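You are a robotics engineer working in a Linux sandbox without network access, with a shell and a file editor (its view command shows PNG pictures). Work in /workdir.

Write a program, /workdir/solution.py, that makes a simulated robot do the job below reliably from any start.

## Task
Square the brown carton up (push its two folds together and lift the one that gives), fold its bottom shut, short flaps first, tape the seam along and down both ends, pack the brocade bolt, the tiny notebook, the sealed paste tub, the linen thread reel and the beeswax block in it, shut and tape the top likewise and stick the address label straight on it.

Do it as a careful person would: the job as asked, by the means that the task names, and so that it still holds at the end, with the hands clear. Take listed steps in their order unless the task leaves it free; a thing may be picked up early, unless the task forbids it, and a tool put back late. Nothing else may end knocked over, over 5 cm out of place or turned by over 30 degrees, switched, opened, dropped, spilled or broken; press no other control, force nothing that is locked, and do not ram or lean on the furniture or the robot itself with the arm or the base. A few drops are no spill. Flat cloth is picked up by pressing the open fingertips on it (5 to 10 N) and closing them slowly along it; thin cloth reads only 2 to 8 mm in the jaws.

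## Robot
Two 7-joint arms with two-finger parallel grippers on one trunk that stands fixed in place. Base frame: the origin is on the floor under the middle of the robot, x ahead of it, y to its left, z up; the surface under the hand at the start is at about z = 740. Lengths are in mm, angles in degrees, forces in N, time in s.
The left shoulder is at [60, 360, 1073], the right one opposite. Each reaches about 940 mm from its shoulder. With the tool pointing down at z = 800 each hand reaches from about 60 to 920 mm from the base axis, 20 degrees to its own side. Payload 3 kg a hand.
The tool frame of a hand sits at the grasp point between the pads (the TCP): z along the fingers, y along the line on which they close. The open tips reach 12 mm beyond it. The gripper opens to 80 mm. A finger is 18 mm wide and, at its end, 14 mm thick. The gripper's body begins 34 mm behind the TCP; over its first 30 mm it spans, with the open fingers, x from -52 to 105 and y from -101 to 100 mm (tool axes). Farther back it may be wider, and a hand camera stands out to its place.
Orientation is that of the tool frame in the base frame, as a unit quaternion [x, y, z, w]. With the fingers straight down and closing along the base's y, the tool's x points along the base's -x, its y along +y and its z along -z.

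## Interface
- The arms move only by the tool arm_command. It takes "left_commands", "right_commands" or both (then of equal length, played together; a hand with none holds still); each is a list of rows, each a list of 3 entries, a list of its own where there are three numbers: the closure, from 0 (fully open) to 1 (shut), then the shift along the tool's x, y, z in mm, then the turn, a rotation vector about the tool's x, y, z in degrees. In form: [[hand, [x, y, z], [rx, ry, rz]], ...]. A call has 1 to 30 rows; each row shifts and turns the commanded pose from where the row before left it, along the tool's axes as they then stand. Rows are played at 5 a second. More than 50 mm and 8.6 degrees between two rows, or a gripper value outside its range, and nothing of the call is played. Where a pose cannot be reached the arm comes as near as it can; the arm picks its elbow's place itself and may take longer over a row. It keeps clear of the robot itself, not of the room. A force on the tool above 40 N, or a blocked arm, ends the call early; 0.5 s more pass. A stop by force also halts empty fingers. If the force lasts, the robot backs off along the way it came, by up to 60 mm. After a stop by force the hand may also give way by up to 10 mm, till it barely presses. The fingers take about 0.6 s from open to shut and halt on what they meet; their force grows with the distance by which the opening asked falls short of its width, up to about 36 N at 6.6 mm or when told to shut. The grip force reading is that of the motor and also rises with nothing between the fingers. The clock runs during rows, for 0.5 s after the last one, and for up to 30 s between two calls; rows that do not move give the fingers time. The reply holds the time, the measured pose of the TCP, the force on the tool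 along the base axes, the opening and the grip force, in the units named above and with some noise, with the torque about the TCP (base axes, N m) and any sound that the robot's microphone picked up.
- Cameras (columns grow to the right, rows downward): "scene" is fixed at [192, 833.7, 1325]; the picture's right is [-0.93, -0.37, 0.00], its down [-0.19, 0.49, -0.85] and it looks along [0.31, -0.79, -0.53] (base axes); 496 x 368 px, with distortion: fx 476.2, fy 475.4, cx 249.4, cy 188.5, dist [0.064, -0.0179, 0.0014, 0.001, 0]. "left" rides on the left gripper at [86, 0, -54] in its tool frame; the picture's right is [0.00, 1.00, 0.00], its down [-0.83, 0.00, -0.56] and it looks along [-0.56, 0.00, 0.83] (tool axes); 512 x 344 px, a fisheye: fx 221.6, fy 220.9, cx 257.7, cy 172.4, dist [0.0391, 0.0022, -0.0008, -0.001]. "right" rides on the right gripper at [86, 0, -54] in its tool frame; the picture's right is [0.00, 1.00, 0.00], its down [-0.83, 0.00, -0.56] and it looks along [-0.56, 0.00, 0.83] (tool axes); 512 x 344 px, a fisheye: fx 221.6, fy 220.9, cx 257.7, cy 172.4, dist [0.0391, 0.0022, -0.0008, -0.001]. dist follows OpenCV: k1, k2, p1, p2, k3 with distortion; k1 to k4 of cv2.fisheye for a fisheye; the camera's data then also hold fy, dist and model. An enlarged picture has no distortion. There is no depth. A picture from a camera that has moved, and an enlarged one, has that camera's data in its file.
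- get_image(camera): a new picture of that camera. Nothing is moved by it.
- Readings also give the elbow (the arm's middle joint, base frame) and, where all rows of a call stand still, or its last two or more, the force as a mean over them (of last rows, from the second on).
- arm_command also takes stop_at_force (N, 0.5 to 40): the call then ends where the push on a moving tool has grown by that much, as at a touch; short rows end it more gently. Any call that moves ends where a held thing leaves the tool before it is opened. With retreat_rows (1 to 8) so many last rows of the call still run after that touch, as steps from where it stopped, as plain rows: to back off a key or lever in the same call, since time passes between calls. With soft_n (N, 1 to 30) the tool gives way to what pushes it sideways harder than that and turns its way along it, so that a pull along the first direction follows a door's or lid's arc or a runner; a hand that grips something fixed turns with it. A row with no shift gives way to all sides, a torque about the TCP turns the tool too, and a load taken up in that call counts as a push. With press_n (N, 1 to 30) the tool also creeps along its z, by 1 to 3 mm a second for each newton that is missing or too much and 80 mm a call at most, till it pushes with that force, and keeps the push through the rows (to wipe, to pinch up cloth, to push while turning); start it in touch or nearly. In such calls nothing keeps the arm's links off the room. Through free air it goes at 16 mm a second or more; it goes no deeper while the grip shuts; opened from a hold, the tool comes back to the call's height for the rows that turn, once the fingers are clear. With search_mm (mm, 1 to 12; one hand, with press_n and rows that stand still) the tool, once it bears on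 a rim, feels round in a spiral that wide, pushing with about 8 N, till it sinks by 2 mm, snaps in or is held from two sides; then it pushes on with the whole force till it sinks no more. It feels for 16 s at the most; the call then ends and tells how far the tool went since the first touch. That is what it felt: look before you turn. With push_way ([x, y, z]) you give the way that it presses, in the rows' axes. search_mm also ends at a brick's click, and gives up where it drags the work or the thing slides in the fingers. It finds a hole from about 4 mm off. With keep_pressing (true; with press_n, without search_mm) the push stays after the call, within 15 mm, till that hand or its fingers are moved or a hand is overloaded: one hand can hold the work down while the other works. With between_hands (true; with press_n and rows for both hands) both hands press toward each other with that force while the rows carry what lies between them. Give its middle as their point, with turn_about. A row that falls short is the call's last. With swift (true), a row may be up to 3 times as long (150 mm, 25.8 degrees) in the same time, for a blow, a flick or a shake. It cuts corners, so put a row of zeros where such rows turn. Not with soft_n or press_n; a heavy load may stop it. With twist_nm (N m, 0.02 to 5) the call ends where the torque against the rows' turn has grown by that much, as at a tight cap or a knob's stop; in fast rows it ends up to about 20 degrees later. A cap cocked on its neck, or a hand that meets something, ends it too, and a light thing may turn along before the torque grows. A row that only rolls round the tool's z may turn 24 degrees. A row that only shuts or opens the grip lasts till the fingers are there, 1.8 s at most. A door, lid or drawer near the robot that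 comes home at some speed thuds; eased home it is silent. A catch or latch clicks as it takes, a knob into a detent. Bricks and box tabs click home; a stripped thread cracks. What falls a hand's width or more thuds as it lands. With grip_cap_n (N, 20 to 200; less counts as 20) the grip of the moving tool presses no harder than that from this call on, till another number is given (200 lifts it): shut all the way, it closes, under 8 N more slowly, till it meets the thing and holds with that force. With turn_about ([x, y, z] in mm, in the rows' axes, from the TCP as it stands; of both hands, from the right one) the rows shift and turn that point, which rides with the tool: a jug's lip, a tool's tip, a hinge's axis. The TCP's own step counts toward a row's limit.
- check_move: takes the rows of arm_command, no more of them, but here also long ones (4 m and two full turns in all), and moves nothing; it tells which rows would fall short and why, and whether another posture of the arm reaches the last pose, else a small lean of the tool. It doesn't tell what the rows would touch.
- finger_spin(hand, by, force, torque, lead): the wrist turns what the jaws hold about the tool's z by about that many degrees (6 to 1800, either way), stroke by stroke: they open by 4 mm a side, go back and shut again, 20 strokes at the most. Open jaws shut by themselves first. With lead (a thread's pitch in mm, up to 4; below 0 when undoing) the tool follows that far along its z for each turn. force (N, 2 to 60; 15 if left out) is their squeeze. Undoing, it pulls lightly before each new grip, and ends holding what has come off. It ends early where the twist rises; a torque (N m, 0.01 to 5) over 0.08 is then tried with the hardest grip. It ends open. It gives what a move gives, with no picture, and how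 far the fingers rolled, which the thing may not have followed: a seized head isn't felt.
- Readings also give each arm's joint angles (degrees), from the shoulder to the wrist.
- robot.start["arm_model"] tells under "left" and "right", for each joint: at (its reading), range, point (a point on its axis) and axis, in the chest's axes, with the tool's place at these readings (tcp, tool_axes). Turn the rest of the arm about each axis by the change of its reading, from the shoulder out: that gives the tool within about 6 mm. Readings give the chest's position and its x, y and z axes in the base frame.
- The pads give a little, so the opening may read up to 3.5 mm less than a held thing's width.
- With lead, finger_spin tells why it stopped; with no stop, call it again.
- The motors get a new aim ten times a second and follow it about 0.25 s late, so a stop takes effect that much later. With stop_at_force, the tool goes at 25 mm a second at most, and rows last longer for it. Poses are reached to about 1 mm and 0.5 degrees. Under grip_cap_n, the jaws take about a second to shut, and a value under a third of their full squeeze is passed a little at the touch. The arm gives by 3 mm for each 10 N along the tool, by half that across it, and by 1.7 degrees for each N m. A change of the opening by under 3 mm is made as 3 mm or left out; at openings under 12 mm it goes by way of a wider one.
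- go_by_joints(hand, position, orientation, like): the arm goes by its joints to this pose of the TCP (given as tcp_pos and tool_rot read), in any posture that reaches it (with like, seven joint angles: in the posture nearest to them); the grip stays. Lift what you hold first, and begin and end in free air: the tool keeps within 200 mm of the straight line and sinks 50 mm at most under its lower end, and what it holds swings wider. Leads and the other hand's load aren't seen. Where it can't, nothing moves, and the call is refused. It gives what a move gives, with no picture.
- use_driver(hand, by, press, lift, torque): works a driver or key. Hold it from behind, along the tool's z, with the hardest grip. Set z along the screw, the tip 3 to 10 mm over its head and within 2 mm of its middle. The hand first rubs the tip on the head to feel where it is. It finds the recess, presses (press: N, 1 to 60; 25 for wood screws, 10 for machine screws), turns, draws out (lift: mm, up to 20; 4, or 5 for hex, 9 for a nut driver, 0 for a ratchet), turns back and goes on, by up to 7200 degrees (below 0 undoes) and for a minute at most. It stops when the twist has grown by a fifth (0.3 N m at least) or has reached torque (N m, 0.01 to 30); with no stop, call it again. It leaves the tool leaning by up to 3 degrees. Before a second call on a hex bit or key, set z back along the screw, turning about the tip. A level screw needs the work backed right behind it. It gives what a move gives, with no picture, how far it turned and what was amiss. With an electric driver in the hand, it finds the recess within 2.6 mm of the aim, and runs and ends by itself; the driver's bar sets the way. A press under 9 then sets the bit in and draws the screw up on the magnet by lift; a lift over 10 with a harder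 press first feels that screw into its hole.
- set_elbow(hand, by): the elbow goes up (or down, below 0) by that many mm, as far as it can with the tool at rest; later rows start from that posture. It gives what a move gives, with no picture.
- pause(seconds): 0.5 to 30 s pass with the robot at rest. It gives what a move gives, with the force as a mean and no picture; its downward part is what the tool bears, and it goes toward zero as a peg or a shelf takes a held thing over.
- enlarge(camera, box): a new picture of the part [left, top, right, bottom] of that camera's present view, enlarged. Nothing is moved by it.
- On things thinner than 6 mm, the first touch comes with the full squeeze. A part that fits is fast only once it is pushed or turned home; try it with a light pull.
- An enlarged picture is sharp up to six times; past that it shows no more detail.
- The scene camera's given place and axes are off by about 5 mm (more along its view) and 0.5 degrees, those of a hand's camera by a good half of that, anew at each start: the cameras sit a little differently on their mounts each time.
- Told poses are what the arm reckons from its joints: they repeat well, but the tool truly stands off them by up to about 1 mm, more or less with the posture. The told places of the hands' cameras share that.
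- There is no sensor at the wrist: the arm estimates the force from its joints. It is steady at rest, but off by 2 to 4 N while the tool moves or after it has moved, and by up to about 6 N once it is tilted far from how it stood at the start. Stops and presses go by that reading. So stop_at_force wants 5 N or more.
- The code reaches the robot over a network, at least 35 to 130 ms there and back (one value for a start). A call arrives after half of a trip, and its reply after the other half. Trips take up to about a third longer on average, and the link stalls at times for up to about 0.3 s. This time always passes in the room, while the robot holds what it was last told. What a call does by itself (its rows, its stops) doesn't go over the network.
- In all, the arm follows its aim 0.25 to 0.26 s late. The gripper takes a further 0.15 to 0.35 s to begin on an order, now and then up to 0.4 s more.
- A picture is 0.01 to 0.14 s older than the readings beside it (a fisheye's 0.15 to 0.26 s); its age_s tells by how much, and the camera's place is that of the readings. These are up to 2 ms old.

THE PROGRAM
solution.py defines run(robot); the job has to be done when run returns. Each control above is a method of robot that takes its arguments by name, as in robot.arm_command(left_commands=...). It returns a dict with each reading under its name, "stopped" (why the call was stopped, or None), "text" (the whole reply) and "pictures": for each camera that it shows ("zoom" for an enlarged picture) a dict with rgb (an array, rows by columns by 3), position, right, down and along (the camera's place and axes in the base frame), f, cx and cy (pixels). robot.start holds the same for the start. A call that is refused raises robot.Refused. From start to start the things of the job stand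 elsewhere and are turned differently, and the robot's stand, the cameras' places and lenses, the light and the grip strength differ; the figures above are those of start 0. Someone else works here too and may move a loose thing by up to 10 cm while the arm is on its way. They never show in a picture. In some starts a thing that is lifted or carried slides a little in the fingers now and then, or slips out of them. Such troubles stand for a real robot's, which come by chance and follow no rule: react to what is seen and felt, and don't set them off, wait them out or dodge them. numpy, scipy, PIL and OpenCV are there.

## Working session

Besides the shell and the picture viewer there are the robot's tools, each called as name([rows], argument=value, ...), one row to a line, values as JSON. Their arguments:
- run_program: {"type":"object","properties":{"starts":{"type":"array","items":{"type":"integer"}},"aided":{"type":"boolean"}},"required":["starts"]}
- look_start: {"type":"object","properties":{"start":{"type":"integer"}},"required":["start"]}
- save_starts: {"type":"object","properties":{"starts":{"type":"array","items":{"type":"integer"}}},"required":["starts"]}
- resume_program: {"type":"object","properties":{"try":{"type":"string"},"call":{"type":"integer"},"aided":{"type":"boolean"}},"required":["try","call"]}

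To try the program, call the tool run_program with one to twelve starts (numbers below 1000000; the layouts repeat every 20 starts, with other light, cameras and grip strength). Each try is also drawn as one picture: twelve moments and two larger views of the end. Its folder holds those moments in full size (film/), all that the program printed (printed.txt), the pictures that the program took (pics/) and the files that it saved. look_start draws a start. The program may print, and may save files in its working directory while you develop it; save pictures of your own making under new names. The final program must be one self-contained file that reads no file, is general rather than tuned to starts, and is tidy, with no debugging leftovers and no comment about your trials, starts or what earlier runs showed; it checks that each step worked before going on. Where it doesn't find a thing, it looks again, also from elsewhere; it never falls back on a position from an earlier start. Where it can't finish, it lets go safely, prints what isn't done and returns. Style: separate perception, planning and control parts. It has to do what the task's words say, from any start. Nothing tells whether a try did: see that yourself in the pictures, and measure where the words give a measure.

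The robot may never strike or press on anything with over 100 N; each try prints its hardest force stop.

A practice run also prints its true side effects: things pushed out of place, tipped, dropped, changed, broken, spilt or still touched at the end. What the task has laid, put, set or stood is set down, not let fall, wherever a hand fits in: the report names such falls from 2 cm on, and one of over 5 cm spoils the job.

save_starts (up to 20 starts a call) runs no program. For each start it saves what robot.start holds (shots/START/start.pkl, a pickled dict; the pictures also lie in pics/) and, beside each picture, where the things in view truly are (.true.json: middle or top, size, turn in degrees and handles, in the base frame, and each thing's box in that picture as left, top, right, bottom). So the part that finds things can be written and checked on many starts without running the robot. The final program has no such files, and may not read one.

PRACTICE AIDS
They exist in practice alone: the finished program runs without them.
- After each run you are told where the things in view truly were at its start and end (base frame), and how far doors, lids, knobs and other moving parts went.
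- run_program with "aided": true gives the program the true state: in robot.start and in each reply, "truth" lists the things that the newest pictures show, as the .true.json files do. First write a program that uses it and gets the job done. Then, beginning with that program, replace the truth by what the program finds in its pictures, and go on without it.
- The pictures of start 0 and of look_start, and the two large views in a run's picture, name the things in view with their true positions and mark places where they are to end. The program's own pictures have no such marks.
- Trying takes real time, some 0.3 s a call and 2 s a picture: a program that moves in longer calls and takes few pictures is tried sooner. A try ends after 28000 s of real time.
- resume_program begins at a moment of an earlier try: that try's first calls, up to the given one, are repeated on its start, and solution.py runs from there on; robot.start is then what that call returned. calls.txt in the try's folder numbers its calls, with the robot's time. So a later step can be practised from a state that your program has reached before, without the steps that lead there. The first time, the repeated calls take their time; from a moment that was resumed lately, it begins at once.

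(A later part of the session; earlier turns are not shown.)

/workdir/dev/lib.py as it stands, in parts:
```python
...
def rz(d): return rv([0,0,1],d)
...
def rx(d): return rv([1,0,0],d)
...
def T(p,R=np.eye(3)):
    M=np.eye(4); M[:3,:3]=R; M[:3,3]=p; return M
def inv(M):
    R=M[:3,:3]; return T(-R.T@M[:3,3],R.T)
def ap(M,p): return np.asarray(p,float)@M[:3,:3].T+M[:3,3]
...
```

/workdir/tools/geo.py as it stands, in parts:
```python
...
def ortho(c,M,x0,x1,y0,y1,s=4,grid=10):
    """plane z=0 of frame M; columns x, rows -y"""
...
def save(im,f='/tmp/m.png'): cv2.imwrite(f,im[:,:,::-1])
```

```bash
cd /workdir; for e in 12 14 15 19 20 22 23 24; do echo "#### e$e"; cat dev/e$e.py; done
```

```text
#### e12
def main(b):
    b.pic('scene')
    F=square(b)
    if F is None or wall(b)<50: return
    F=carton_frame(b); a=wall(b)
    S=T([F[0,3]-10,F[1,3]-55,740],rz(-90)); b.mem['S']=S
    roll(b,F@T([55*cosd(a),0,0]),78,S,125.5,75,(-20,47),35)
    short_flaps(b,S,176)
#### e14
def main(b):
    S=b.mem['S']; rim=176
    def hand(side,x,h): return at(S,[side*x,-15,rim+h],RD,[0,0,12])
    for x,h in ((119,-36),(123,-36),(127,-36),(131,-36),(134,-36),(137,-36)):
        b.go(left=hand(-1,x,h),right=hand(1,x,h),mm=8,hold=1); b.angles()
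        if np.linalg.norm(b.force('left'))>20: break
    b.pause(5)
    b.go(left=[hand(-1,119,-20),hand(-1,119,110)],right=[hand(1,119,-20),hand(1,119,110)],quiet=True); b.pic('scene'); b.angles()
#### e15
def things(b):
    for n,t in b.truth.items():
        if 'tape' in n or 'strip' in n: print('     ',n,{k:v for k,v in t.items() if k not in('name','box','size','foot_top_z')})
def main(b):
    S=b.mem['S']; rim=176; top=180
    B=T([514,60,740]); b.mem['B']=B
    G=T([637,-262,775],rz(-5)); b.mem['G']=G
    def A(h): return at(B,[-70,0,top+h],RL,[0,0,12])
    b.go(left=[A(130),A(70)],right=[T([0,0,250])@G@GRIP,T([0,0,70])@G@GRIP],gr=.35,quiet=True)
    b.go(left=A(15),right=G@GRIP,mm=20,quiet=True)
    b.go(left=A(-3),mm=8,hold=2); b.jaw('right',0)
    b.pic('scene'); b.angles(); things(b)
    b.go(right=[T([0,0,200])@G@GRIP,gun_hand(B,130,top+80,20,y=-200),gun_hand(B,150,top+20,30),gun_hand(B,140,top-50,30)],hold=1)
    b.pic('scene'); b.angles(); things(b); zoom_at(b,'scene',ap(B,[60,0,230]),220)
#### e19
def main(b):
    B=b.mem['B']; top=178.5; b.torq='right'
    def A(h): return at(B,[-70,0,top+h],RL,[0,0,12])
    def R(x,z,p): return gun_hand(B,x,z,p)
    b.go(left=A(-8),right=[R(135,top-55,25),R(117,top-55,25)],mm=8,hold=2); b.angles()
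    b.go(right=R(117,top-10,25),mm=10,hold=1); b.angles()
    b.go(right=[R(117,top+4,25),R(116,top+15,25),R(106,top+15,0)],mm=8,deg=5,hold=0)
    b.go(right=[R(105,top+8,0),R(80,top+8,0)],mm=8,deg=4,hold=2)
    if b.last['right_opening']>23.5: return
    b.pic('scene'); b.angles(); zoom_at(b,'scene',ap(B,[60,0,200]),120)
    def Sd(h): return at(B,[0,58,top+h],rx(-40)@frame([0,0,-1],x=[0,1,0]),[9,0,12])
    b.go(left=[A(60),T([0,60,0])@Sd(70),Sd(10)],quiet=True)
    b.go(left=Sd(-9),mm=8,hold=2)
    b.go(right=[R(0,top+7,-20)],mm=15,hold=1)
    b.go(right=[R(-108,top+4,-45)],mm=15,hold=1); b.angles()
    arc=[R(-111-5*sind(a),top+4*cosd(a),-45-a/8) for a in (45,90)]
    b.go(right=arc+[R(-116,top-30,-56)],mm=6,deg=4,hold=1); b.angles()
    b.go(right=R(-116,top-62,-56),mm=8,hold=1); b.angles(); zoom_at(b,'scene',ap(B,[-113,0,150]),100)
    for p in (52,48,45,42,39):
        r=b.go(right=R(-116,top-62,-p),mm=6,hold=1,tag='p%d'%p)
        if 'snap' in r['text']: break
    b.go(right=R(-140,top-62,-p),mm=8,hold=1)
    b.go(right=[R(-140,top+40,-20),gun_hand(B,0,top+60,0,y=-250)],left=T([0,30,100])@b.cmd['left']); b.pic('scene'); b.angles()
    zoom_at(b,'scene',ap(B,[-30,0,150]),150)
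#### e20
def inhand(b):
    b.pic('scene'); t=b.truth['red tape gun']; print('     gun in hand',ap(GRIP@inv(b.pose('right')),t['centre']),t['n']==b.n)
def main(b):
    B=b.mem['B']; top=178.5; b.torq='right'
    def R(x,z,p): return gun_hand(B,x,z,p)
    inhand(b)
    b.go(right=[R(50,top+9,-15),R(-110,top+9,-15)],mm=15,hold=1); inhand(b)
    b.go(right=[R(-116,top+17,-20),R(-122,top+17,-60),R(-130,top+8,-60),R(-130,top-4,-60)],mm=10,deg=7,hold=1); inhand(b)
    x=-117
    b.go(right=R(x,top-6,-60),mm=6,hold=1)
    b.go(right=R(x,top-35,-60),mm=8,hold=1)
    b.go(right=R(x,top-58,-60),mm=8,hold=1); inhand(b); b.angles(); zoom_at(b,'scene',ap(B,[-113,0,150]),100)
    for p in (52,48,45,42,39):
        r=b.go(right=R(x,top-58,-p),mm=6,hold=1,tag='p%d'%p)
        if 'snap' in r['text']: break
    b.go(right=R(-140,top-58,-p),mm=8,hold=1)
    b.go(right=[R(-140,top+40,-20),gun_hand(B,0,top+60,0,y=-250)],left=T([0,30,100])@b.cmd['left']); inhand(b)
    zoom_at(b,'scene',ap(B,[-30,0,150]),150)
#### e22
def lab(b):
    b.pic('scene'); t=b.truth['address label']; print('     label',t['centre'],t['yaw'],t['tilt'],t['foot_top_z'],'' if t['n']==b.n else '?')
def main(b):
    L=T([614.5,-414,821],rz(-5)); b.mem['L']=L; b.torq='right'
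    def P(al,back=0,dz=0,dx=0): return at(L,[-41+dx,-32.5,dz],frame([0,cosd(al),-sind(al)],y=[0,0,1]),[0,0,6+back])
    b.go(right=[T([0,0,60])@b.cmd['right'],at(L,[-41,-60,120],rz(-90)@RR),at(L,[-41,-60,120],RL),P(27,50,50),P(27,30)],gr=1-30/80,quiet=True)
    b.go(right=P(27),mm=10,hold=1); print(b.last['right_joint angles']); lab(b)
    b.jaw('right',0); lab(b); zoom_at(b,'scene',ap(L,[-10,0,0]),110)
    b.go(right=P(27,0,4),mm=3,hold=2); lab(b)
    b.go(right=P(24,0,10),mm=3,hold=2); lab(b); zoom_at(b,'scene',ap(L,[-10,0,0]),110)
#### e23
def lab(b):
    b.pic('scene'); t=b.truth['address label']; print('     label',t['centre'],t['yaw'],t['tilt'],t['foot_top_z'],'' if t['n']==b.n else '?', 'in hand',ap(inv(b.pose('right')),t['centre']))
def main(b):
    L=b.mem['L']; b.torq='right'
    def P(al,dy=0,dz=0): return at(L,[-41,-32.5+dy,dz],frame([0,cosd(al),-sind(al)],y=[0,0,1]),[0,0,6])
    for a in ((24,2,20),(22,5,32),(18,5,50),(10,0,90)):
        b.go(right=P(*a),mm=6,hold=1); lab(b); zoom_at(b,'scene',ap(L,[-10,0,a[2]*.7]),110)
    b.pic('right')
#### e24
def lab(b):
    b.pic('scene'); t=b.truth['address label']; print('     label',ap(inv(b.mem['B']),t['centre']),t['yaw'],t['tilt'],t['foot_top_z'],'' if t['n']==b.n else '?')
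def main(b):
    B=T([515,62.5,740]); b.mem['B']=B; top=178.5
    def P(al,ro,dz,dy=0): return at(B,[-41,-70+dy,top+dz],ry(-ro)@frame([0,cosd(al),-sind(al)],y=[0,0,1]),[0,0,6])
    def F(x,y,h): return at(B,[x,y,top+h],rx(-12)@frame([0,0,-1],x=[0,1,0]),[9,0,12])
    Z=lambda: zoom_at(b,'scene',ap(B,[0,-40,top+10]),100)
    b.go(right=[T([0,0,100])@b.cmd['right'],P(5,15,80),P(5,15,45)],left=F(30,150,150),gl=1,hold=3); lab(b); Z()
    b.go(right=P(5,15,22),mm=6,hold=2); lab(b); Z()
    b.go(right=P(5,0,18),mm=6,deg=4,hold=2); lab(b); Z()
    b.go(left=[F(25,-20,60),F(25,-20,20)],quiet=True); b.go(left=F(25,-20,-3),mm=6,hold=2); lab(b); Z()
    b.go(right=P(5,0,22),gr=1-14/80,hold=3); lab(b); Z()
    b.go(right=P(5,0,22,-40),mm=6,hold=1); lab(b); Z()
    b.go(right=P(5,0,80,-150),left=[F(25,-20,60),F(30,150,150)],hold=1); lab(b); Z()
```

```bash
cd /workdir; for e in 17 18 21 25 26 27 28 29 30 31; do echo "#### e$e"; cat dev/e$e.py; done; cat tools/geo.py tools/dump.py tools/mont.py tools/maps.py
```

```text
#### e17
def main(b):
    B=b.mem['B']; top=181
    def R(x,z,p): return gun_hand(B,x,z,p)
    b.go(right=R(-140,top-50,-40),mm=8,hold=2)
    b.go(right=[R(-140,top+40,-20),gun_hand(B,0,top+60,0,y=-250)],left=T([0,30,100])@b.cmd['left']); b.pic('scene'); b.angles()
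    zoom_at(b,'scene',ap(B,[-30,0,150]),150)
    for P,d,xh in (([113,0,150],[-.6,-.4,-.6],[0,1,0]),([-113,0,150],[.6,-.4,-.6],[0,1,0])):
        b.go(left=look_pose(ap(B,P),260,d,xh),quiet=True); zoom_at(b,'left',ap(B,P),100)
#### e18
def main(b):
    B=b.mem['B']; top=181
    def R(x,z,p): return gun_hand(B,x,z,p)
    b.go(right=[R(-110,top+8,-45)],mm=6,deg=5,hold=1)
    for a in (45,90): b.go(right=R(-112-8*sind(a),top+8*cosd(a),-45-a/12),mm=6,hold=1,tag='a%d'%a)
    for d in (15,30,45,55): b.go(right=R(-120,top-d,-53),mm=6,hold=1,tag='d%d'%d)
    for p in (50,47,44,41,38):
        r=b.go(right=R(-120,top-55,-p),mm=6,hold=1,tag='p%d'%p)
        if 'snap' in r['text']: break
    b.go(right=R(-140,top-55,-p),mm=8,hold=1)
    b.go(right=[R(-140,top+40,-20),gun_hand(B,0,top+60,0,y=-250)],left=T([0,30,100])@b.cmd['left']); b.pic('scene'); b.angles()
    zoom_at(b,'scene',ap(B,[-30,0,150]),150)
    b.strict=False
    P=[113,0,150]; b.go(left=look_pose(ap(B,P),200,[-.35,-.3,-.9],[1,0,0]),quiet=True); b.pic('left')
    b.go(left=T([520,330,1100],ry(35)@DOWN@rz(-150)),quiet=True); b.pic('left')
#### e21
def lab(b):
    t=b.truth['address label']; print('     label',{k:v for k,v in t.items() if k not in('name','box')})
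def main(b):
    G=b.mem['G']; B=b.mem['B']
    L=T([614,-414,821],rz(-5)); b.mem['L']=L
    def P(y,z): return at(L,[-43,y,z],RR,[0,0,12])
    print(b.last['right_joint angles'],'arm_model' in b.r.start); b.go(right=T([0,0,250])@G@GRIP,quiet=True); b.joints('right',T([550,-360,1050],rz(90)@DOWN)); b.go(right=[P(-30,100),P(-30,15)],gr=1,quiet=True)
    b.pic('scene'); print(b.truth['red tape gun']); lab(b)
    for z in (-5,-14):
        b.go(right=P(-30,z),mm=6,hold=2); b.pic('right'); lab(b); zoom_at(b,'right',ap(L,[-10,0,0]),90)
    b.go(right=P(-30,60),mm=20); b.pic('right'); lab(b); zoom_at(b,'right',ap(L,[-10,0,0]),90)
#### e25
def roll2(b,F0,h0,F1,h1,lift,off,psi,half,gap=30,tilt=75,sq=4):
    def B(s,dz=0): return lerp(F0,F1,s)@T([0,0,h0+(h1-h0)*s+dz],rx(-90*s))
    def hand(side,k,d,up=0):
        return T([0,0,up])@at(k,[side*(half-d),off[0],off[1]],rx(psi)@ry(tilt*side)@(RL if side>0 else RR),[9,0,12])
    def both(ks): return dict(left=[hand(-1,*k) for k in ks],right=[hand(1,*k) for k in ks])
    g=1-gap/80
    b.go(**both([(B(0),-50,60),(B(0),-28)]),gl=g,gr=g,hold=1,quiet=True)
    b.go(**both([(B(0),sq)]),mm=10,hold=2); b.pic('scene'); b.angles()
    b.go(**both([(B(0,lift*.5),sq),(B(.3,lift),sq),(B(.7,lift),sq),(B(1,20),sq)]),hold=1,mm=30,deg=7); b.pic('scene'); b.angles()
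    b.go(**both([(B(1,0),sq)]),mm=20,hold=1)
    b.go(**both([(B(1),-15,0),(B(1),-50,20),(B(1),-50,60)]),quiet=True); b.pic('scene'); b.angles()
    print(np.round(b.last['left_joint angles']),np.round(b.last['right_joint angles']))
def main(b):
    B=T([515,62.5,740]); b.mem['B']=B; F=B@T([0,0,0],rz(-90))
    print(b.cmd['left'],b.cmd['right'])
    b.go(right=T([0,0,150])@b.cmd['right'],quiet=True)
    b.go(left=at(F,[-250,0,330],RD),right=at(F,[250,0,330],RD),quiet=True)
    b.go(**{h:[at(F,[side*200,0,280],ry(45*side)@RD)] for h,side in zip(H,(-1,1))},quiet=True)
    roll2(b,F,127,F,113,65,(-45,20),40,78)
    roll2(b,F,113,F,55,60,(-28,45),70,78)
    b.go(**{h:[at(F,[side*230,0,280],ry(45*side)@RD)] for h,side in zip(H,(-1,1))},quiet=True)
    b.pic('scene'); zoom_at(b,'scene',ap(B,[0,0,100]),200)
    for n,t in b.truth.items():
        if 'carton' in n: print(n,t['centre'],t['size'],t.get('foot_top_z'))
#### e26
GOODS={'bolt':((663,420),-89,24),'note':((707,324),-95,18),'tub':((602,326),-91,38),'reel':((496,323),-91,38),'wax':((523,418),-83,20)}
def main(b):
    B=T([514.5,63.5,740],rz(-2)); b.mem['B']=B
    b.go(left=T([550,350,1050],DOWN),right=T([500,-300,1080],DOWN),gl=0,gr=0,quiet=True)
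    def pick(n,yaw):
        (x,y),_,h=GOODS[n]; P=T([x,y,746+h+2],rz(yaw)@DOWN)
        b.go(left=[T([0,0,230])@P,T([0,0,40])@P,P],gl=0,quiet=True); b.jaw('left',0,grip_cap_n=20); b.go(left=T([0,0,230])@P,quiet=True); return h
    for n,yaw,xy,z in (('wax',-83,(0,-20),190),('reel',-90,(0,30),140)):
        h=pick(n,yaw); P=at(B,[xy[0],xy[1],z],rz(-90)@DOWN)
        b.go(left=[T([0,0,60])@P,P],hold=1); b.jaw('left',70,rows=3); b.pic('left'); b.go(left=T([0,0,80])@P,quiet=True); b.pic('left')
        print({k:(t['centre'],t.get('tilt')) for k,t in b.truth.items() if n in k})
    for n,t in b.truth.items():
        if 'carton' not in n: print(n,t.get('size'),t.get('yaw'))
#### e27
def spread(b,B,rim,to,hold):
    def lh(side,a,r=52):
        y=75+r*sind(a); h=r*cosd(a); lean=np.interp(a,[0,60,150],[12,12,75])
        return at(B,[0,side*y,rim+h],rx(-lean*side)@frame([0,0,-1],x=[0,side,0]),[9,0,12]) if a<=75 else None
    def fl(side,a,r=52):
        """finger tip on the inner face of the flap, camera up and inward"""
        y=75+r*sind(a); h=r*cosd(a); lean=np.interp(a,[0,60,150],[12,12,70])
        return at(B,[0,side*y,rim+h],rx(-lean*side)@frame([0,0,-1],x=[0,side,0]),[np.interp(a,[90,110],[9,-9]),0,12])
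    return fl
def main(b):
    B=T([514.5,63.5,740],rz(-2)); b.mem['B']=B; rim=103.5
    def fl(side,a,r=52,up=0):
        y=75+r*sind(a); h=r*cosd(a)+up; lean=np.interp(a,[0,60,160],[12,12,30])
        return at(B,[0,side*y,rim+h],rx(-lean*side)@frame([0,0,-1],x=[0,side,0]),[np.interp(a,[90,110],[9,-9]),0,12])
    def both(w): return dict(left=[fl(1,*p) for p in w],right=[fl(-1,*p) for p in w])
    b.go(left=at(B,[0,250,330],DOWN),right=at(B,[0,-250,330],DOWN),gl=1,gr=1,quiet=True)
    b.go(**both([(60,100,120),(-12,56,60),(-12,56)]),quiet=True)
    b.go(**both([(a,56) for a in range(0,91,10)]),mm=14,hold=1); b.pic('scene'); b.angles()
    for a in (105,120,130,140,150):
        b.go(**both([(a,56)]),mm=10,hold=1); b.pic('scene'); b.angles()
        if np.linalg.norm(b.force('left'))>18: break
    b.pause(4); zoom_at(b,'scene',ap(B,[0,0,100]),250)
    b.go(**both([(a-30,56),(a-60,56),(a-60,56,120)]),mm=25,hold=1); b.pic('scene'); b.angles()
    b.pause(10); b.pic('scene'); b.angles()
#### e28
GOODS={'bolt':((663,420),-89,24),'note':((706.5,324),-95,18),'tub':((602,326),-91,38),'reel':((496,323),-91,38),'wax':((523,418),-83,20)}
def main(b):
    B=T([514,63,740],rz(-2)); b.mem['B']=B; floor=6.5; rim=103.5
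    b.go(left=T([550,350,1050],DOWN),right=T([500,-300,1080],DOWN),gl=0,gr=0,quiet=True)
    def move(n,yaw,tp,e,depth,w,put):
        (x,y),_,h=GOODS[n]; P=T([x,y,746+h+12-depth],rz(yaw))@T([e,0,0],ry(tp)@DOWN)
        b.go(left=[T([0,0,1010-P[2,3]])@P,T([0,0,40])@P,P],gl=1-min(80,w+26)/80,quiet=True); b.jaw('left',0,grip_cap_n=20,tag=n)
        b.go(left=[T([0,0,1030-P[2,3]])@P,T([0,0,1030-put[2,3]])@put,T([0,0,30])@put],quiet=True)
        b.go(left=put,mm=10,hold=1); zoom_at(b,'scene',ap(B,[0,0,100]),180)
        b.jaw('left',w+7,rows=3); b.go(left=T([0,0,1010-put[2,3]])@put,quiet=True); b.pic('left')
        print({k:(ap(inv(B),t['centre']),t.get('tilt'),t.get('yaw')) for k,t in b.truth.items() if n in k}); b.angles()
    across=lambda x,y,h: at(B,[x,y,rim+h-34],DOWN)
    move('bolt',1,17,55,11,46,across(48,-17,3))
    move('note',-5,0,0,9,54,across(8,-16,2))
    move('tub',-90,15,0,14,48,at(B,[0,44,floor+37],rz(-90)@ry(15)@DOWN))
    move('wax',7,0,0,12,50,at(B,[8,-16,floor+42+21],DOWN)@T([0,0,-4]))
    move('reel',-90,0,0,14,36,at(B,[0,44,floor+38+37],rz(-90)@DOWN))
#### e29
def main(b):
    B=T([514,63,740],rz(-2)); b.mem['B']=B; rim=102
    def hand(side,x,h): return at(B,[side*x,0,rim+h],frame([0,0,-1],x=[0,side,0]),[0,0,12])
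    def both(w): return dict(left=[hand(1,*p) for p in w],right=[hand(-1,*p) for p in w])
    b.go(left=T([0,80,0])@hand(1,195,170),right=T([0,-80,0])@hand(-1,195,170),gl=0,gr=0,quiet=True)
    b.go(**both([(195,110),(185,52)]),hold=1)
    b.go(**both([(165,52),(135,48),(119,35)]),mm=12,hold=1); b.pic('scene'); b.angles()
    b.go(**both([(119,-10)]),mm=12,hold=1); b.angles()
    b.go(**both([(119,-35)]),mm=10,hold=1); b.angles()
    for x in (128,134):
        b.go(**both([(x,-35)]),mm=8,hold=1); b.pic('scene'); b.angles()
    b.pause(5); print(b.last['left_joint angles'],b.last['right_joint angles'])
    b.go(**both([(119,-20),(119,130)]),quiet=True); b.pic('scene'); b.angles()
    def lh(side,y,h,back=0): return at(B,[0,side*y,rim+h],rx(-20*side)@frame([0,0,-1],x=[0,side,0]),[-9,0,12-back])
    def edge(side,a,d): return lh(side,75+76*sind(a)-d,1.5+76*cosd(a),12)
    def two(f,w): return dict(left=[f(1,*p) for p in w],right=[f(-1,*p) for p in w])
    b.go(left=[T([0,150,0])@b.cmd['left'],lh(1,190,110)],right=[T([0,-150,0])@b.cmd['right'],lh(-1,190,110)],quiet=True)
    b.go(**two(edge,[(90,-20)]),hold=1)
    b.go(**two(edge,[(90,1)]),mm=8,hold=1); b.pic('scene'); b.angles()
    for A in ((85,80,75),(65,55),(45,35,25),(15,0)):
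        b.go(**two(edge,[(a,2) for a in A]),mm=10,hold=1); b.pic('scene'); b.angles()
    b.go(**two(lh,[(62,56),(52,50),(44,36),(42,15)]),mm=12,hold=1); b.angles()
    for h in (8,3):
        b.go(**two(lh,[(42,h)]),mm=10,hold=2); b.angles()
    b.pause(5)
    b.go(**two(lh,[(42,60),(110,130)]),mm=20,quiet=True); b.pic('scene'); b.angles()
    print({k[:8]:(ap(inv(B),t['centre']),t.get('tilt')) for k,t in b.truth.items() if 'flap' in k and 'centre' in t})
#### e30
def inhand(b):
    b.pic('scene'); t=b.truth['red tape gun']; print('     gun in hand',ap(GRIP@inv(b.pose('right')),t['centre']),t['n']==b.n)
def main(b):
    B=T([515,64,740],rz(-2)); b.mem['B']=B; rim=102; top=104.5
    def lh(side,y,h,back=0): return at(B,[0,side*y,rim+h],rx(-20*side)@frame([0,0,-1],x=[0,side,0]),[-9,0,12-back])
    def edge(side,a,d): return lh(side,75+76*sind(a)-d,1.5+76*cosd(a),12)
    def two(f,w): return dict(left=[f(1,*p) for p in w],right=[f(-1,*p) for p in w])
    g=0
    b.go(left=[T([0,150,0])@b.cmd['left'],lh(1,190,110)],right=[T([0,-150,0])@b.cmd['right'],lh(-1,190,110)],gl=g,gr=g,quiet=True)
    b.go(**two(edge,[(90,-20)]),quiet=True)
    b.go(**two(edge,[(90,-1)]+[(a,0) for a in range(80,-1,-10)]),mm=12,hold=1); b.pic('scene'); b.angles()
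    b.go(**two(lh,[(62,56),(52,50),(44,36),(42,15),(42,3)]),mm=12,hold=15); b.angles()
    def A(y,h): return at(B,[-75,y,top+h],RL,[0,40,12])
    def P(y,h): return at(B,[80,-y,top+h],rx(25)@RR,[0,-12,12])
    b.go(left=[lh(1,42,60),lh(1,110,130),A(200,130)],right=[lh(-1,42,60),lh(-1,110,130),P(110,130)],gl=0,gr=1,quiet=True); b.pic('scene'); b.angles()
    b.go(right=[P(85,62),P(62,54),P(52,48),P(44,34),P(40,13),P(40,-5)],mm=14,hold=1); b.angles()
    D=inv(b.cmd['left'])@A(40,-8); b.keep(); print(b.call('check_move',left_commands=[[0,D[:3,3].tolist(),rvec(D[:3,:3]).tolist()]])['text'][:300])
    b.go(left=[A(85,62),A(62,54),A(52,48),A(44,34),A(40,13),A(40,-8)],mm=14,hold=1); b.angles(); print(b.last['left_joint angles'])
    b.go(right=[P(42,40),P(130,130)],quiet=True); b.pic('scene'); b.angles()
    G=T([639,-264,775],rz(-5)); b.mem['G']=G; b.torq='right'
    b.go(right=[T([0,0,250])@G@GRIP,T([0,0,70])@G@GRIP],gr=.35,quiet=True)
    b.go(right=G@GRIP,mm=20,quiet=True); b.jaw('right',0)
    def R(x,z,p): return gun_hand(B,x,z,p)
    b.go(right=[T([0,0,200])@G@GRIP,gun_hand(B,130,top+110,20,y=-200),R(160,top+30,35),R(140,top-55,35)],hold=1); inhand(b)
    b.go(right=R(117,top-55,35),mm=8,hold=2)
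    b.go(right=R(117,top-10,35),mm=10,hold=1)
    b.go(right=[R(117,top+4,35),R(116,top+15,30),R(106,top+15,0)],mm=8,deg=5,hold=0)
    b.go(right=[R(105,top+8,0),R(80,top+8,0)],mm=8,deg=4,hold=2)
    b.pic('scene'); b.angles(); zoom_at(b,'scene',ap(B,[60,0,110]),120)
    def Sd(h): return at(B,[0,58,top+h],rx(-40)@frame([0,0,-1],x=[0,1,0]),[9,0,12])
    b.go(left=[A(40,60),T([0,60,0])@Sd(70),Sd(10)],quiet=True)
    b.go(left=Sd(-9),mm=8,hold=2)
    b.go(right=[R(50,top+9,-15),R(-110,top+9,-15)],mm=15,hold=1); inhand(b)
    b.go(right=[R(-116,top+17,-20),R(-122,top+17,-65),R(-130,top+8,-65),R(-130,top-4,-65)],mm=10,deg=7,hold=1)
    x=-117
    b.go(right=R(x,top-6,-65),mm=6,hold=1)
    b.go(right=R(x,top-58,-65),mm=8,hold=1); b.angles(); zoom_at(b,'scene',ap(B,[-113,0,80]),100)
    for p in (52,46,42,39):
        r=b.go(right=R(x,top-58,-p),mm=6,hold=1,tag='p%d'%p)
        if 'snap' in r['text']: break
    b.go(right=R(-140,top-58,-p),mm=8,hold=1)
    b.go(right=[R(-150,top+60,-20),gun_hand(B,0,top+100,0,y=-250)],left=T([0,30,100])@b.cmd['left']); inhand(b)
    zoom_at(b,'scene',ap(B,[0,0,70]),160); b.angles()
#### e31
import json
def main(b):
    b.strict=False; log=[]
    def pic(h,tag):
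        c=b.pic(h); log.append(dict(tag=tag,hand=h,pic=c,tool=b.pose(h),poses={k:b.pose(k) for k in H},open={k:b.last[k+'_opening'] for k in H},truth={k:t for k,t in b.truth.items() if t['n']==b.n}))
        return c
    home={h:T([470,s*215,1090],ry(18)@DOWN) for h,s in zip(H,(1,-1))}
    b.go(**home,gl=0,gr=0,hold=1,quiet=True); pic('left','survey'); pic('right','survey')
    C=carton_frame(b); c=ap(C,[75,0,0])
    gb=np.mean([b.truth[n]['centre'] for n in ('brocade bolt','tiny notebook','beeswax block','linen thread reel')],0)
    t=b.truth['address label']; G=T(t['centre'],rz(t['yaw']+90))@T([10,153.7,-46])
    side={'left':look_pose(gb,330,(.3,0,-1),(-1,0,0),10),'right':T([0,0,170])@G@GRIP@T([0,0,0],ry(8))}
    for h,s,o in (('left',1,'right'),('right',-1,'left')):
        for i,(d,x) in enumerate((((.45,-s*.2,-1),(-1,s*.2,0)),((.15,-s*.2,-1),(0,s,0)),((-.1,-s*.1,-1),(1,s*.3,0)))):
            b.go(**{h:look_pose(c,310,d,x,12),o:side[o]},hold=1,quiet=True); pic(h,'cal%d'%i)
        pic(o,'side')
        b.go(**{h:look_pose(c+V(0,s*150,0),330,(.15,-s*.2,-1),(0,s,0),12)},quiet=True)
    pickle.dump(dict(log=log,truth=b.truth,start={k:v for k,v in b.r.start.items() if k!='pictures'}),open('views.pkl','wb'))
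import sys,json; sys.path.insert(0,'/workdir/dev')
from lib import *
def cam(f):
    f=f.replace('.png','').replace('.json','')
    c=json.load(open(f+'.json'))
    for k in ('position','right','down','along','dist'):
        if k in c: c[k]=np.array(c[k],float)
    c['rgb']=cv2.imread(f+'.png')[:,:,::-1].copy(); return c
def ray(c,uv):
    uv=np.asarray(uv,float); a=(uv[...,0]-c['cx'])/c['f']; b=(uv[...,1]-c['cy'])/c.get('fy',c['f']); k=c.get('dist')
    if c.get('model')=='fisheye':
        td=np.hypot(a,b)+1e-12; th=td.copy()
        for _ in range(8): th=td/(1+k[0]*th**2+k[1]*th**4+k[2]*th**6+k[3]*th**8)
        x,y,z=a/td*np.sin(th),b/td*np.sin(th),np.cos(th)
    else:
        x,y=a,b
        if k is not None:
            for _ in range(8):
                r2=x*x+y*y; g=1+k[0]*r2+k[1]*r2**2+k[4]*r2**3
                x,y=(a-2*k[2]*x*y-k[3]*(r2+2*x*x))/g,(b-k[2]*(r2+2*y*y)-2*k[3]*x*y)/g
        z=np.ones_like(x)
    d=x[...,None]*c['right']+y[...,None]*c['down']+z[...,None]*c['along']
    return d/np.linalg.norm(d,axis=-1,keepdims=True)
def onz(c,uv,z):
    d=ray(c,uv); return c['position']+d*((z-c['position'][2])/d[...,2])[...,None]
def tri(*obs):
    A=np.zeros((3,3));B=np.zeros(3)
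    for c,uv in obs:
        d=ray(c,uv); M=np.eye(3)-np.outer(d,d); A+=M;B+=M@c['position']
    p=np.linalg.solve(A,B); return p,[round(float(np.linalg.norm(project(c,p)-uv)),1) for c,uv in obs]
def ortho(c,M,x0,x1,y0,y1,s=4,grid=10):
    """plane z=0 of frame M; columns x, rows -y"""
    xs=x0+(np.arange(int((x1-x0)*s))+.5)/s; ys=y1-(np.arange(int((y1-y0)*s))+.5)/s
    X,Y=np.meshgrid(xs,ys); P=ap(M,np.stack([X,Y,0*X],-1)); uv=project(c,P).astype(np.float32)
    im=cv2.remap(c['rgb'],uv[...,0],uv[...,1],cv2.INTER_CUBIC)
    if grid:
        o=im.copy()
        for x in range(int(np.ceil(x0/grid))*grid,int(x1),grid):
            cv2.line(o,(int((x-x0)*s),0),(int((x-x0)*s),im.shape[0]),(0,255,255),1)
        for y in range(int(np.ceil(y0/grid))*grid,int(y1),grid):
            cv2.line(o,(0,int((y1-y)*s)),(im.shape[1],int((y1-y)*s)),(0,255,255),1)
        im=cv2.addWeighted(im,.75,o,.25,0)
        for x in range(int(np.ceil(x0/grid/2))*grid*2,int(x1),grid*2): cv2.putText(im,str(x),(int((x-x0)*s),10),0,.35,(255,255,0))
        for y in range(int(np.ceil(y0/grid/2))*grid*2,int(y1),grid*2): cv2.putText(im,str(y),(0,int((y1-y)*s)),0,.35,(255,255,0))
    return im
def save(im,f='/tmp/m.png'): cv2.imwrite(f,im[:,:,::-1])
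import sys,pickle,numpy as np
from PIL import Image
sys.path.insert(0,'/workdir/tools'); from mont import mont
d=pickle.load(open(sys.argv[1]+'/views.pkl','rb')); fs=[]
for i,v in enumerate(d['log']):
    if len(sys.argv)>3 and not any(a in v['tag'] or a==str(i) for a in sys.argv[3:]): continue
    f='/tmp/%d_%s_%s.png'%(i,v['tag'],v['hand']); Image.fromarray(v['pic']['rgb']).save(f); fs.append(f)
mont(fs,'/tmp/m.png',int(sys.argv[2]),1)
import sys
from PIL import Image, ImageDraw
def mont(files,out,cols=3,scale=1.0):
    ims=[Image.open(f).convert('RGB') for f in files]
    if scale!=1: ims=[im.resize((int(im.width*scale),int(im.height*scale)),Image.LANCZOS) for im in ims]
    w=max(i.width for i in ims);h=max(i.height for i in ims)
    cols=min(cols,len(ims));rows=(len(ims)+cols-1)//cols
    M=Image.new('RGB',(w*cols,h*rows))
    for i,im in enumerate(ims):
        d=ImageDraw.Draw(im); t=files[i].split('/')[-1][:-4]; d.rectangle([0,0,6*len(t)+4,12],fill='black'); d.text((2,0),t,fill='yellow')
        M.paste(im,((i%cols)*w,(i//cols)*h))
    M.save(out)
if __name__=='__main__':
    a=sys.argv[1:]
    mont(a[2:],'/tmp/m.png',int(a[0]),float(a[1]))
import sys,json,glob,pickle; sys.path.insert(0,'/workdir/dev'); sys.path.insert(0,'/workdir/tools')
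from geo import *
def truth(n):
    d={}
    for f in glob.glob('/workdir/shots/%d/pics/*.true.json'%n):
        t=json.load(open(f))
        for x in (t if isinstance(t,list) else t.get('things')): d[x['name']]=x
    return d
if __name__=='__main__':
    ims=[]
    for n in range(20):
        d=truth(n); s=.3; im=np.full((300,400,3),255,np.uint8)
        px=lambda P: np.round(np.stack([200-P[...,1]*s,300-(P[...,0]-150)*s],-1)).astype(np.int32)
        for x in range(200,1101,100): cv2.line(im,tuple(px(V(x,-660))),tuple(px(V(x,660))),(225,225,225) if x!=500 else (170,170,170))
        for y in range(-600,601,100): cv2.line(im,tuple(px(V(150,y))),tuple(px(V(1150,y))),(225,225,225) if y else (170,170,170))
        def rect(t,x0,x1,y0,y1,col):
            F=T(t['centre'],rz(t['yaw'])); cv2.polylines(im,[px(ap(F,[[x0,y0,0],[x1,y0,0],[x1,y1,0],[x0,y1,0]]))],True,col,1)
        for k,t in d.items():
            if 'centre' not in t or 'size' not in t: continue
            a,b=t['size'][0]/2,t['size'][1]/2
            if k=='brown carton': rect(t,-110,260,-126,126,(160,90,0))
            elif 'gun' in k: rect(t,-153,-23,-29,-7,(255,0,0)); rect(t,-19,89,-45,63,(255,0,0)); rect(t,89,153,-62,-10,(255,0,0)); rect(t,-36,84,-213,-95,(0,0,0))
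            else: rect(t,-a,a,-b,b,(0,0,200) if 'board' not in k else (150,150,150))
        cv2.putText(im,str(n),(5,20),0,.7,(0,0,0),2); cv2.rectangle(im,(0,0),(399,299),(0,0,0)); ims.append(im)
    save(np.vstack([np.hstack(ims[i:i+5]) for i in range(0,20,5)]))
```

```bash
cd /workdir; python3 tools/dump.py runs/051_start100 3; ls runs | tail -30; ls runs/051_start100 runs/049_start8; du -sh runs; df -h /workdir | tail -1
```

```text
034_start8
035_start8
036_start8
037_start8
038_start8
039_start8
040_start8
041_start8
042_start8
043_start8
044_start8
045_start8
046_start8
047_start8
048_start8
049_start8
050_start10
050_start9
051_start100
051_start101
051_start102
051_start104
051_start105
051_start106
051_start109
051_start112
051_start114
051_start116
051_start117
051_start119
runs/049_start8:
calls.txt
film
film.png
pics
printed.txt
solution.py
state.pkl

runs/051_start100:
calls.txt
film
film.png
pics
printed.txt
solution.py
state.pkl
views.pkl
533M	runs
/dev/vda        252G  2.0G   80G   3% /
```

View /tmp/m.png

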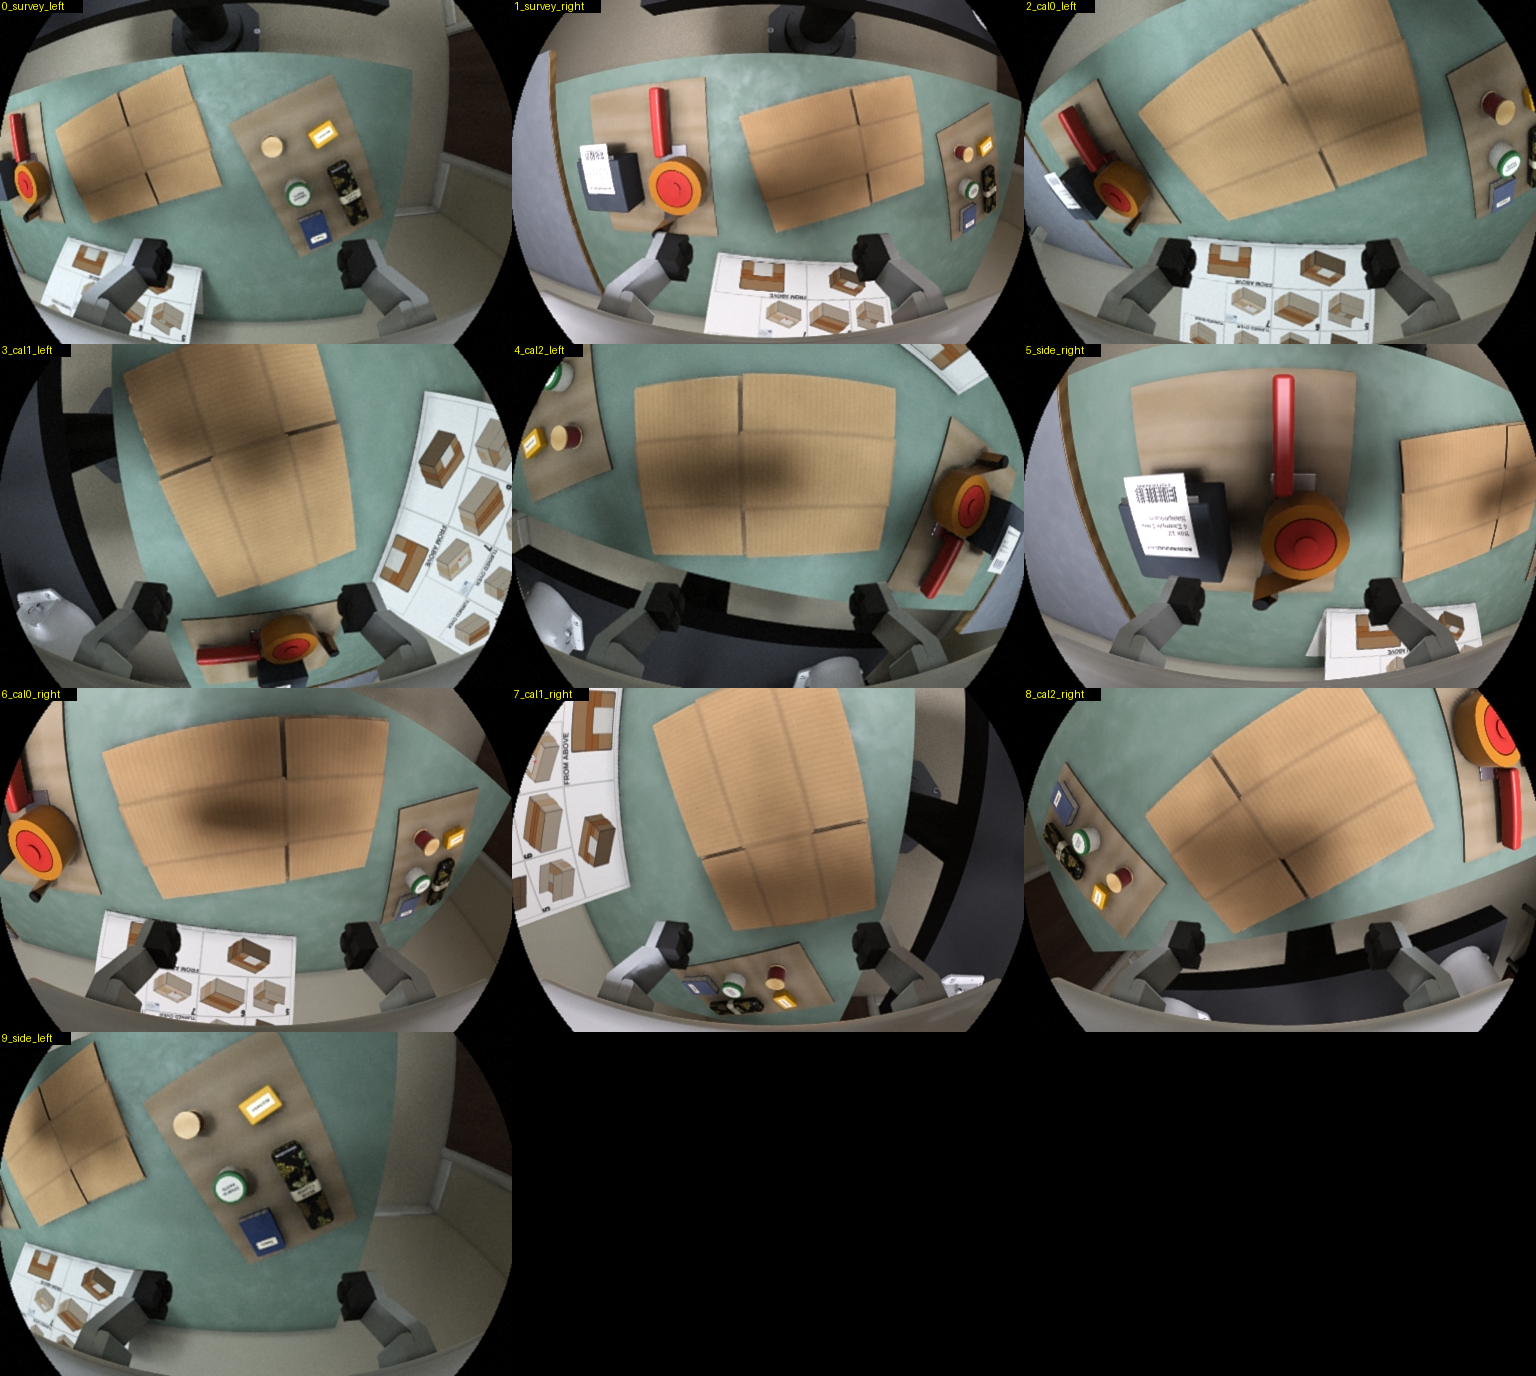

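View /workdir/start0/pics/000_scene.png

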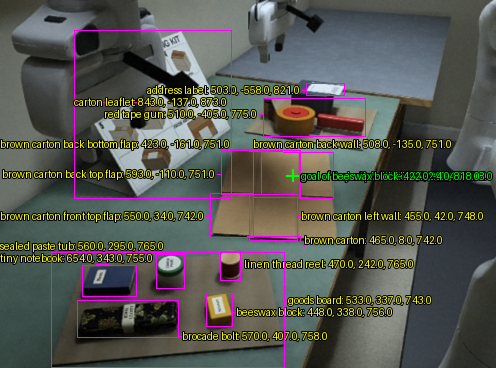

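```bash
cd /workdir; python3 - <<'E'
import pickle,numpy as np,sys
sys.path.insert(0,'dev'); from lib import *
d=pickle.load(open('runs/051_start100/views.pkl','rb'))
c=d['truth']['brown carton']; C=T([c['centre'][0],c['centre'][1],740],rz(c['yaw']))
for k,t in d['truth'].items():
    print(k,{a:b for a,b in t.items() if a not in('name','box','n')}, ap(inv(C),t['centre']) if 'carton' in k and 'centre' in t else '')
v=d['log'][0]; print({k:(x if k!='rgb' else x.shape) for k,x in v['pic'].items()})
print([len(v['truth']) for v in d['log']])
print(d['start']['text'][:600])
E
```

```text
brown carton {'centre': [465.0, 8.0, 742.0], 'size': [220.0, 101.0, 4.0], 'yaw': -73.0, 'tilt': 0, 'foot_top_z': [740.0, 743.0]} [ 0. -0.  2.]
brocade bolt {'centre': [570.0, 407.0, 758.0], 'size': [46.0, 150.0, 24.0], 'yaw': -61.0, 'tilt': 0, 'foot_top_z': [746.0, 770.0]} 
brown carton inside {'top': [422.0, -4.0, 818.0], 'size': [208.0, 138.0], 'yaw': -73.0} 
tiny notebook {'centre': [654.0, 343.0, 755.0], 'size': [54.0, 78.0, 18.0], 'yaw': -67.0, 'tilt': 0, 'foot_top_z': [746.0, 764.0]} 
sealed paste tub {'centre': [560.0, 295.0, 765.0], 'size': [48.0, 48.0, 38.0], 'yaw': -63.0, 'tilt': 0, 'foot_top_z': [746.0, 784.0]} 
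linen thread reel {'centre': [470.0, 242.0, 765.0], 'size': [36.0, 36.0, 38.0], 'yaw': -63.0, 'tilt': 0, 'foot_top_z': [746.0, 784.0]} 
beeswax block {'centre': [448.0, 338.0, 756.0], 'size': [50.0, 34.0, 20.0], 'yaw': -55.0, 'tilt': 0, 'foot_top_z': [746.0, 766.0]} 
address label {'centre': [503.0, -558.0, 821.0], 'size': [76.0, 100.0, 0.0], 'yaw': -89.0, 'tilt': 0, 'foot_top_z': [820.0, 822.0]} 
goods board {'centre': [533.0, 337.0, 743.0], 'size': [220.0, 340.0, 6.0], 'yaw': -63.0, 'tilt': 0, 'foot_top_z': [740.0, 746.0]} 
brown carton back wall {'centre': [508.0, -135.0, 751.0], 'moves': 'turns', 'axis': [-0.96, -0.29, 0.0], 'pivot': [540.0, -240.0, 749.0], 'now': 178.0, 'shut_open': [90.0, 0.0]} [149.3  -0.7  11. ]
brown carton back top flap {'centre': [593.0, -110.0, 751.0], 'handles': [[622.0, -101.0, 751.0]], 'moves': 'turns', 'axis': [-0.29, 0.96, 0.0], 'pivot': [556.0, -121.0, 751.0], 'now': 0.0, 'shut_open': [90.0, 0.0]} [150.3  87.9  11. ]
brown carton back bottom flap {'centre': [423.0, -161.0, 751.0], 'handles': [[405.0, -204.0, 751.0]], 'moves': 'turns', 'axis': [0.29, -0.96, 0.0], 'pivot': [459.0, -150.0, 751.0], 'now': 0.0, 'shut_open': [90.0, 0.0]} [149.3 -89.6  11. ]
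brown carton front top flap {'centre': [550.0, 34.0, 742.0], 'handles': [[578.0, 43.0, 742.0]], 'moves': 'turns', 'axis': [0.29, -0.96, 0.0], 'pivot': [513.0, 23.0, 742.0], 'now': 0.0, 'shut_open': [90.0, 0.0]} [-0.  88.9  2. ]
brown carton left wall {'centre': [455.0, 42.0, 748.0], 'moves': 'turns', 'axis': [-0.96, -0.29, 0.0], 'pivot': [476.0, -30.0, 749.0], 'now': 2.0, 'shut_open': [90.0, 0.0]} [-35.4   0.4   8. ]
brown carton left top flap {'centre': [536.0, 67.0, 748.0], 'handles': [[564.0, 75.0, 748.0]], 'moves': 'turns', 'axis': [-0.29, 0.96, -0.03], 'pivot': [499.0, 55.0, 748.0], 'now': 0.0, 'shut_open': [90.0, 0.0]} [-35.7  85.1   8. ]
brown carton front bottom flap {'centre': [380.0, -17.0, 742.0], 'handles': [[341.0, 8.0, 742.0]], 'moves': 'turns', 'axis': [-0.29, 0.96, 0.0], 'pivot': [416.0, -6.0, 742.0], 'now': 0.0, 'shut_open': [90.0, 0.0]} [ -0.9 -88.6   2. ]
red tape gun {'centre': [510.0, -405.0, 775.0], 'size': [307.0, 125.0, 58.0], 'yaw': 1.0, 'tilt': 0, 'foot_top_z': [746.0, 804.0], 'handles': [[417.0, -425.0, 775.0]]} 
taping board {'centre': [513.0, -480.0, 743.0], 'size': [290.0, 340.0, 6.0], 'yaw': -89.0, 'tilt': 0, 'foot_top_z': [740.0, 746.0]} 
label feeder {'centre': [536.0, -558.0, 783.0], 'size': [120.0, 118.0, 75.0], 'yaw': -89.0, 'tilt': 0, 'foot_top_z': [746.0, 821.0]} 
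brown carton left bottom flap {'centre': [373.0, 18.0, 748.0], 'handles': [[352.0, -14.0, 749.0]], 'moves': 'turns', 'axis': [0.29, -0.96, 0.03], 'pivot': [410.0, 29.0, 748.0], 'now': 0.0, 'shut_open': [90.0, 0.0]} [-36.5 -85.1   8. ]
brown carton right bottom flap {'centre': [437.0, -193.0, 744.0], 'handles': [[401.0, -179.0, 744.0]], 'moves': 'turns', 'axis': [-0.29, 0.96, -0.03], 'pivot': [473.0, -182.0, 744.0], 'now': -0.0, 'shut_open': [90.0, 0.0]} [184.  -85.5   4. ]
brown carton right wall {'centre': [518.0, -169.0, 744.0], 'moves': 'turns', 'axis': [-0.96, -0.29, 0.0], 'pivot': [496.0, -97.0, 743.0], 'now': 2.0, 'shut_open': [90.0, 0.0]} [184.8  -1.1   4. ]
{'position': array([ 404.6,  214.3, 1166.2]), 'right': array([-0.,  1.,  0.]), 'down': array([1. , 0. , 0.3]), 'along': array([ 0.3,  0. , -1. ]), 'f': 221.6, 'cx': 257.7, 'cy': 172.4, 'fy': 220.9, 'dist': array([ 0.,  0., -0., -0.]), 'model': 'fisheye', 'age_s': 0.171, 'rgb': (344, 512, 3)}
[16, 16, 16, 16, 16, 16, 16, 16, 16, 16]
clock: 0.0
left_tcp_pos: [507.7, 337.0, 1032.5]
left_tool_rot: [0.0, 1.0, 0.0, 0.0]
left_force: [0.0, 0.0, 0.0]
left_torque: [0.0, 0.0, 0.0]
left_opening: 80.0
left_grasp_force: 0.0
left_joint angles: [1.6, -14.4, 1.3, 140.6, 0.4, 53.8, 2.6]
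left_elbow: [60.9, 358.0, 1400.1]
right_tcp_pos: [537.8, -93.3, 1082.3]
right_tool_rot: [0.0, 1.0, 0.0, 0.0]
right_force: [0.0, 0.0, 0.0]
right_torque: [0.0, 0.0, 0.0]
right_opening: 80.0
right_grasp_force: 0.1
right_joint angles: [31.7, -0.5, -2.5, 117.5, 0.0, 63.0, 29.2]
right_elbow: [129.0, -320.9, 1390.0]
chest position: [0.1, -0.1, 1073.1]
chest axes:
```

```bash
cd /workdir; python3 - <<'E'
import pickle,numpy as np,sys,glob
sys.path.insert(0,'tools'); from geo import *
ims=[]
for f in sorted(glob.glob('runs/051_*/views.pkl')):
    d=pickle.load(open(f,'rb')); M=T([0,0,746],rz(90)@rx(0))
    # columns = -y (robot's right on the right), rows = x up
    M=T([0,0,746],rz(-90))
    a=ortho(d['log'][0]['pic'],M,-680,0,200,1080,.38,0); b=ortho(d['log'][1]['pic'],M,0,680,200,1080,.38,0)
    im=np.hstack([a,b]); cv2.putText(im,f.split('start')[1][:3],(5,15),0,.5,(255,255,0)); ims.append(im)
save(np.vstack([np.hstack(ims[i:i+3]) for i in range(0,12,3)]))
E
```

```text
(no output)
```

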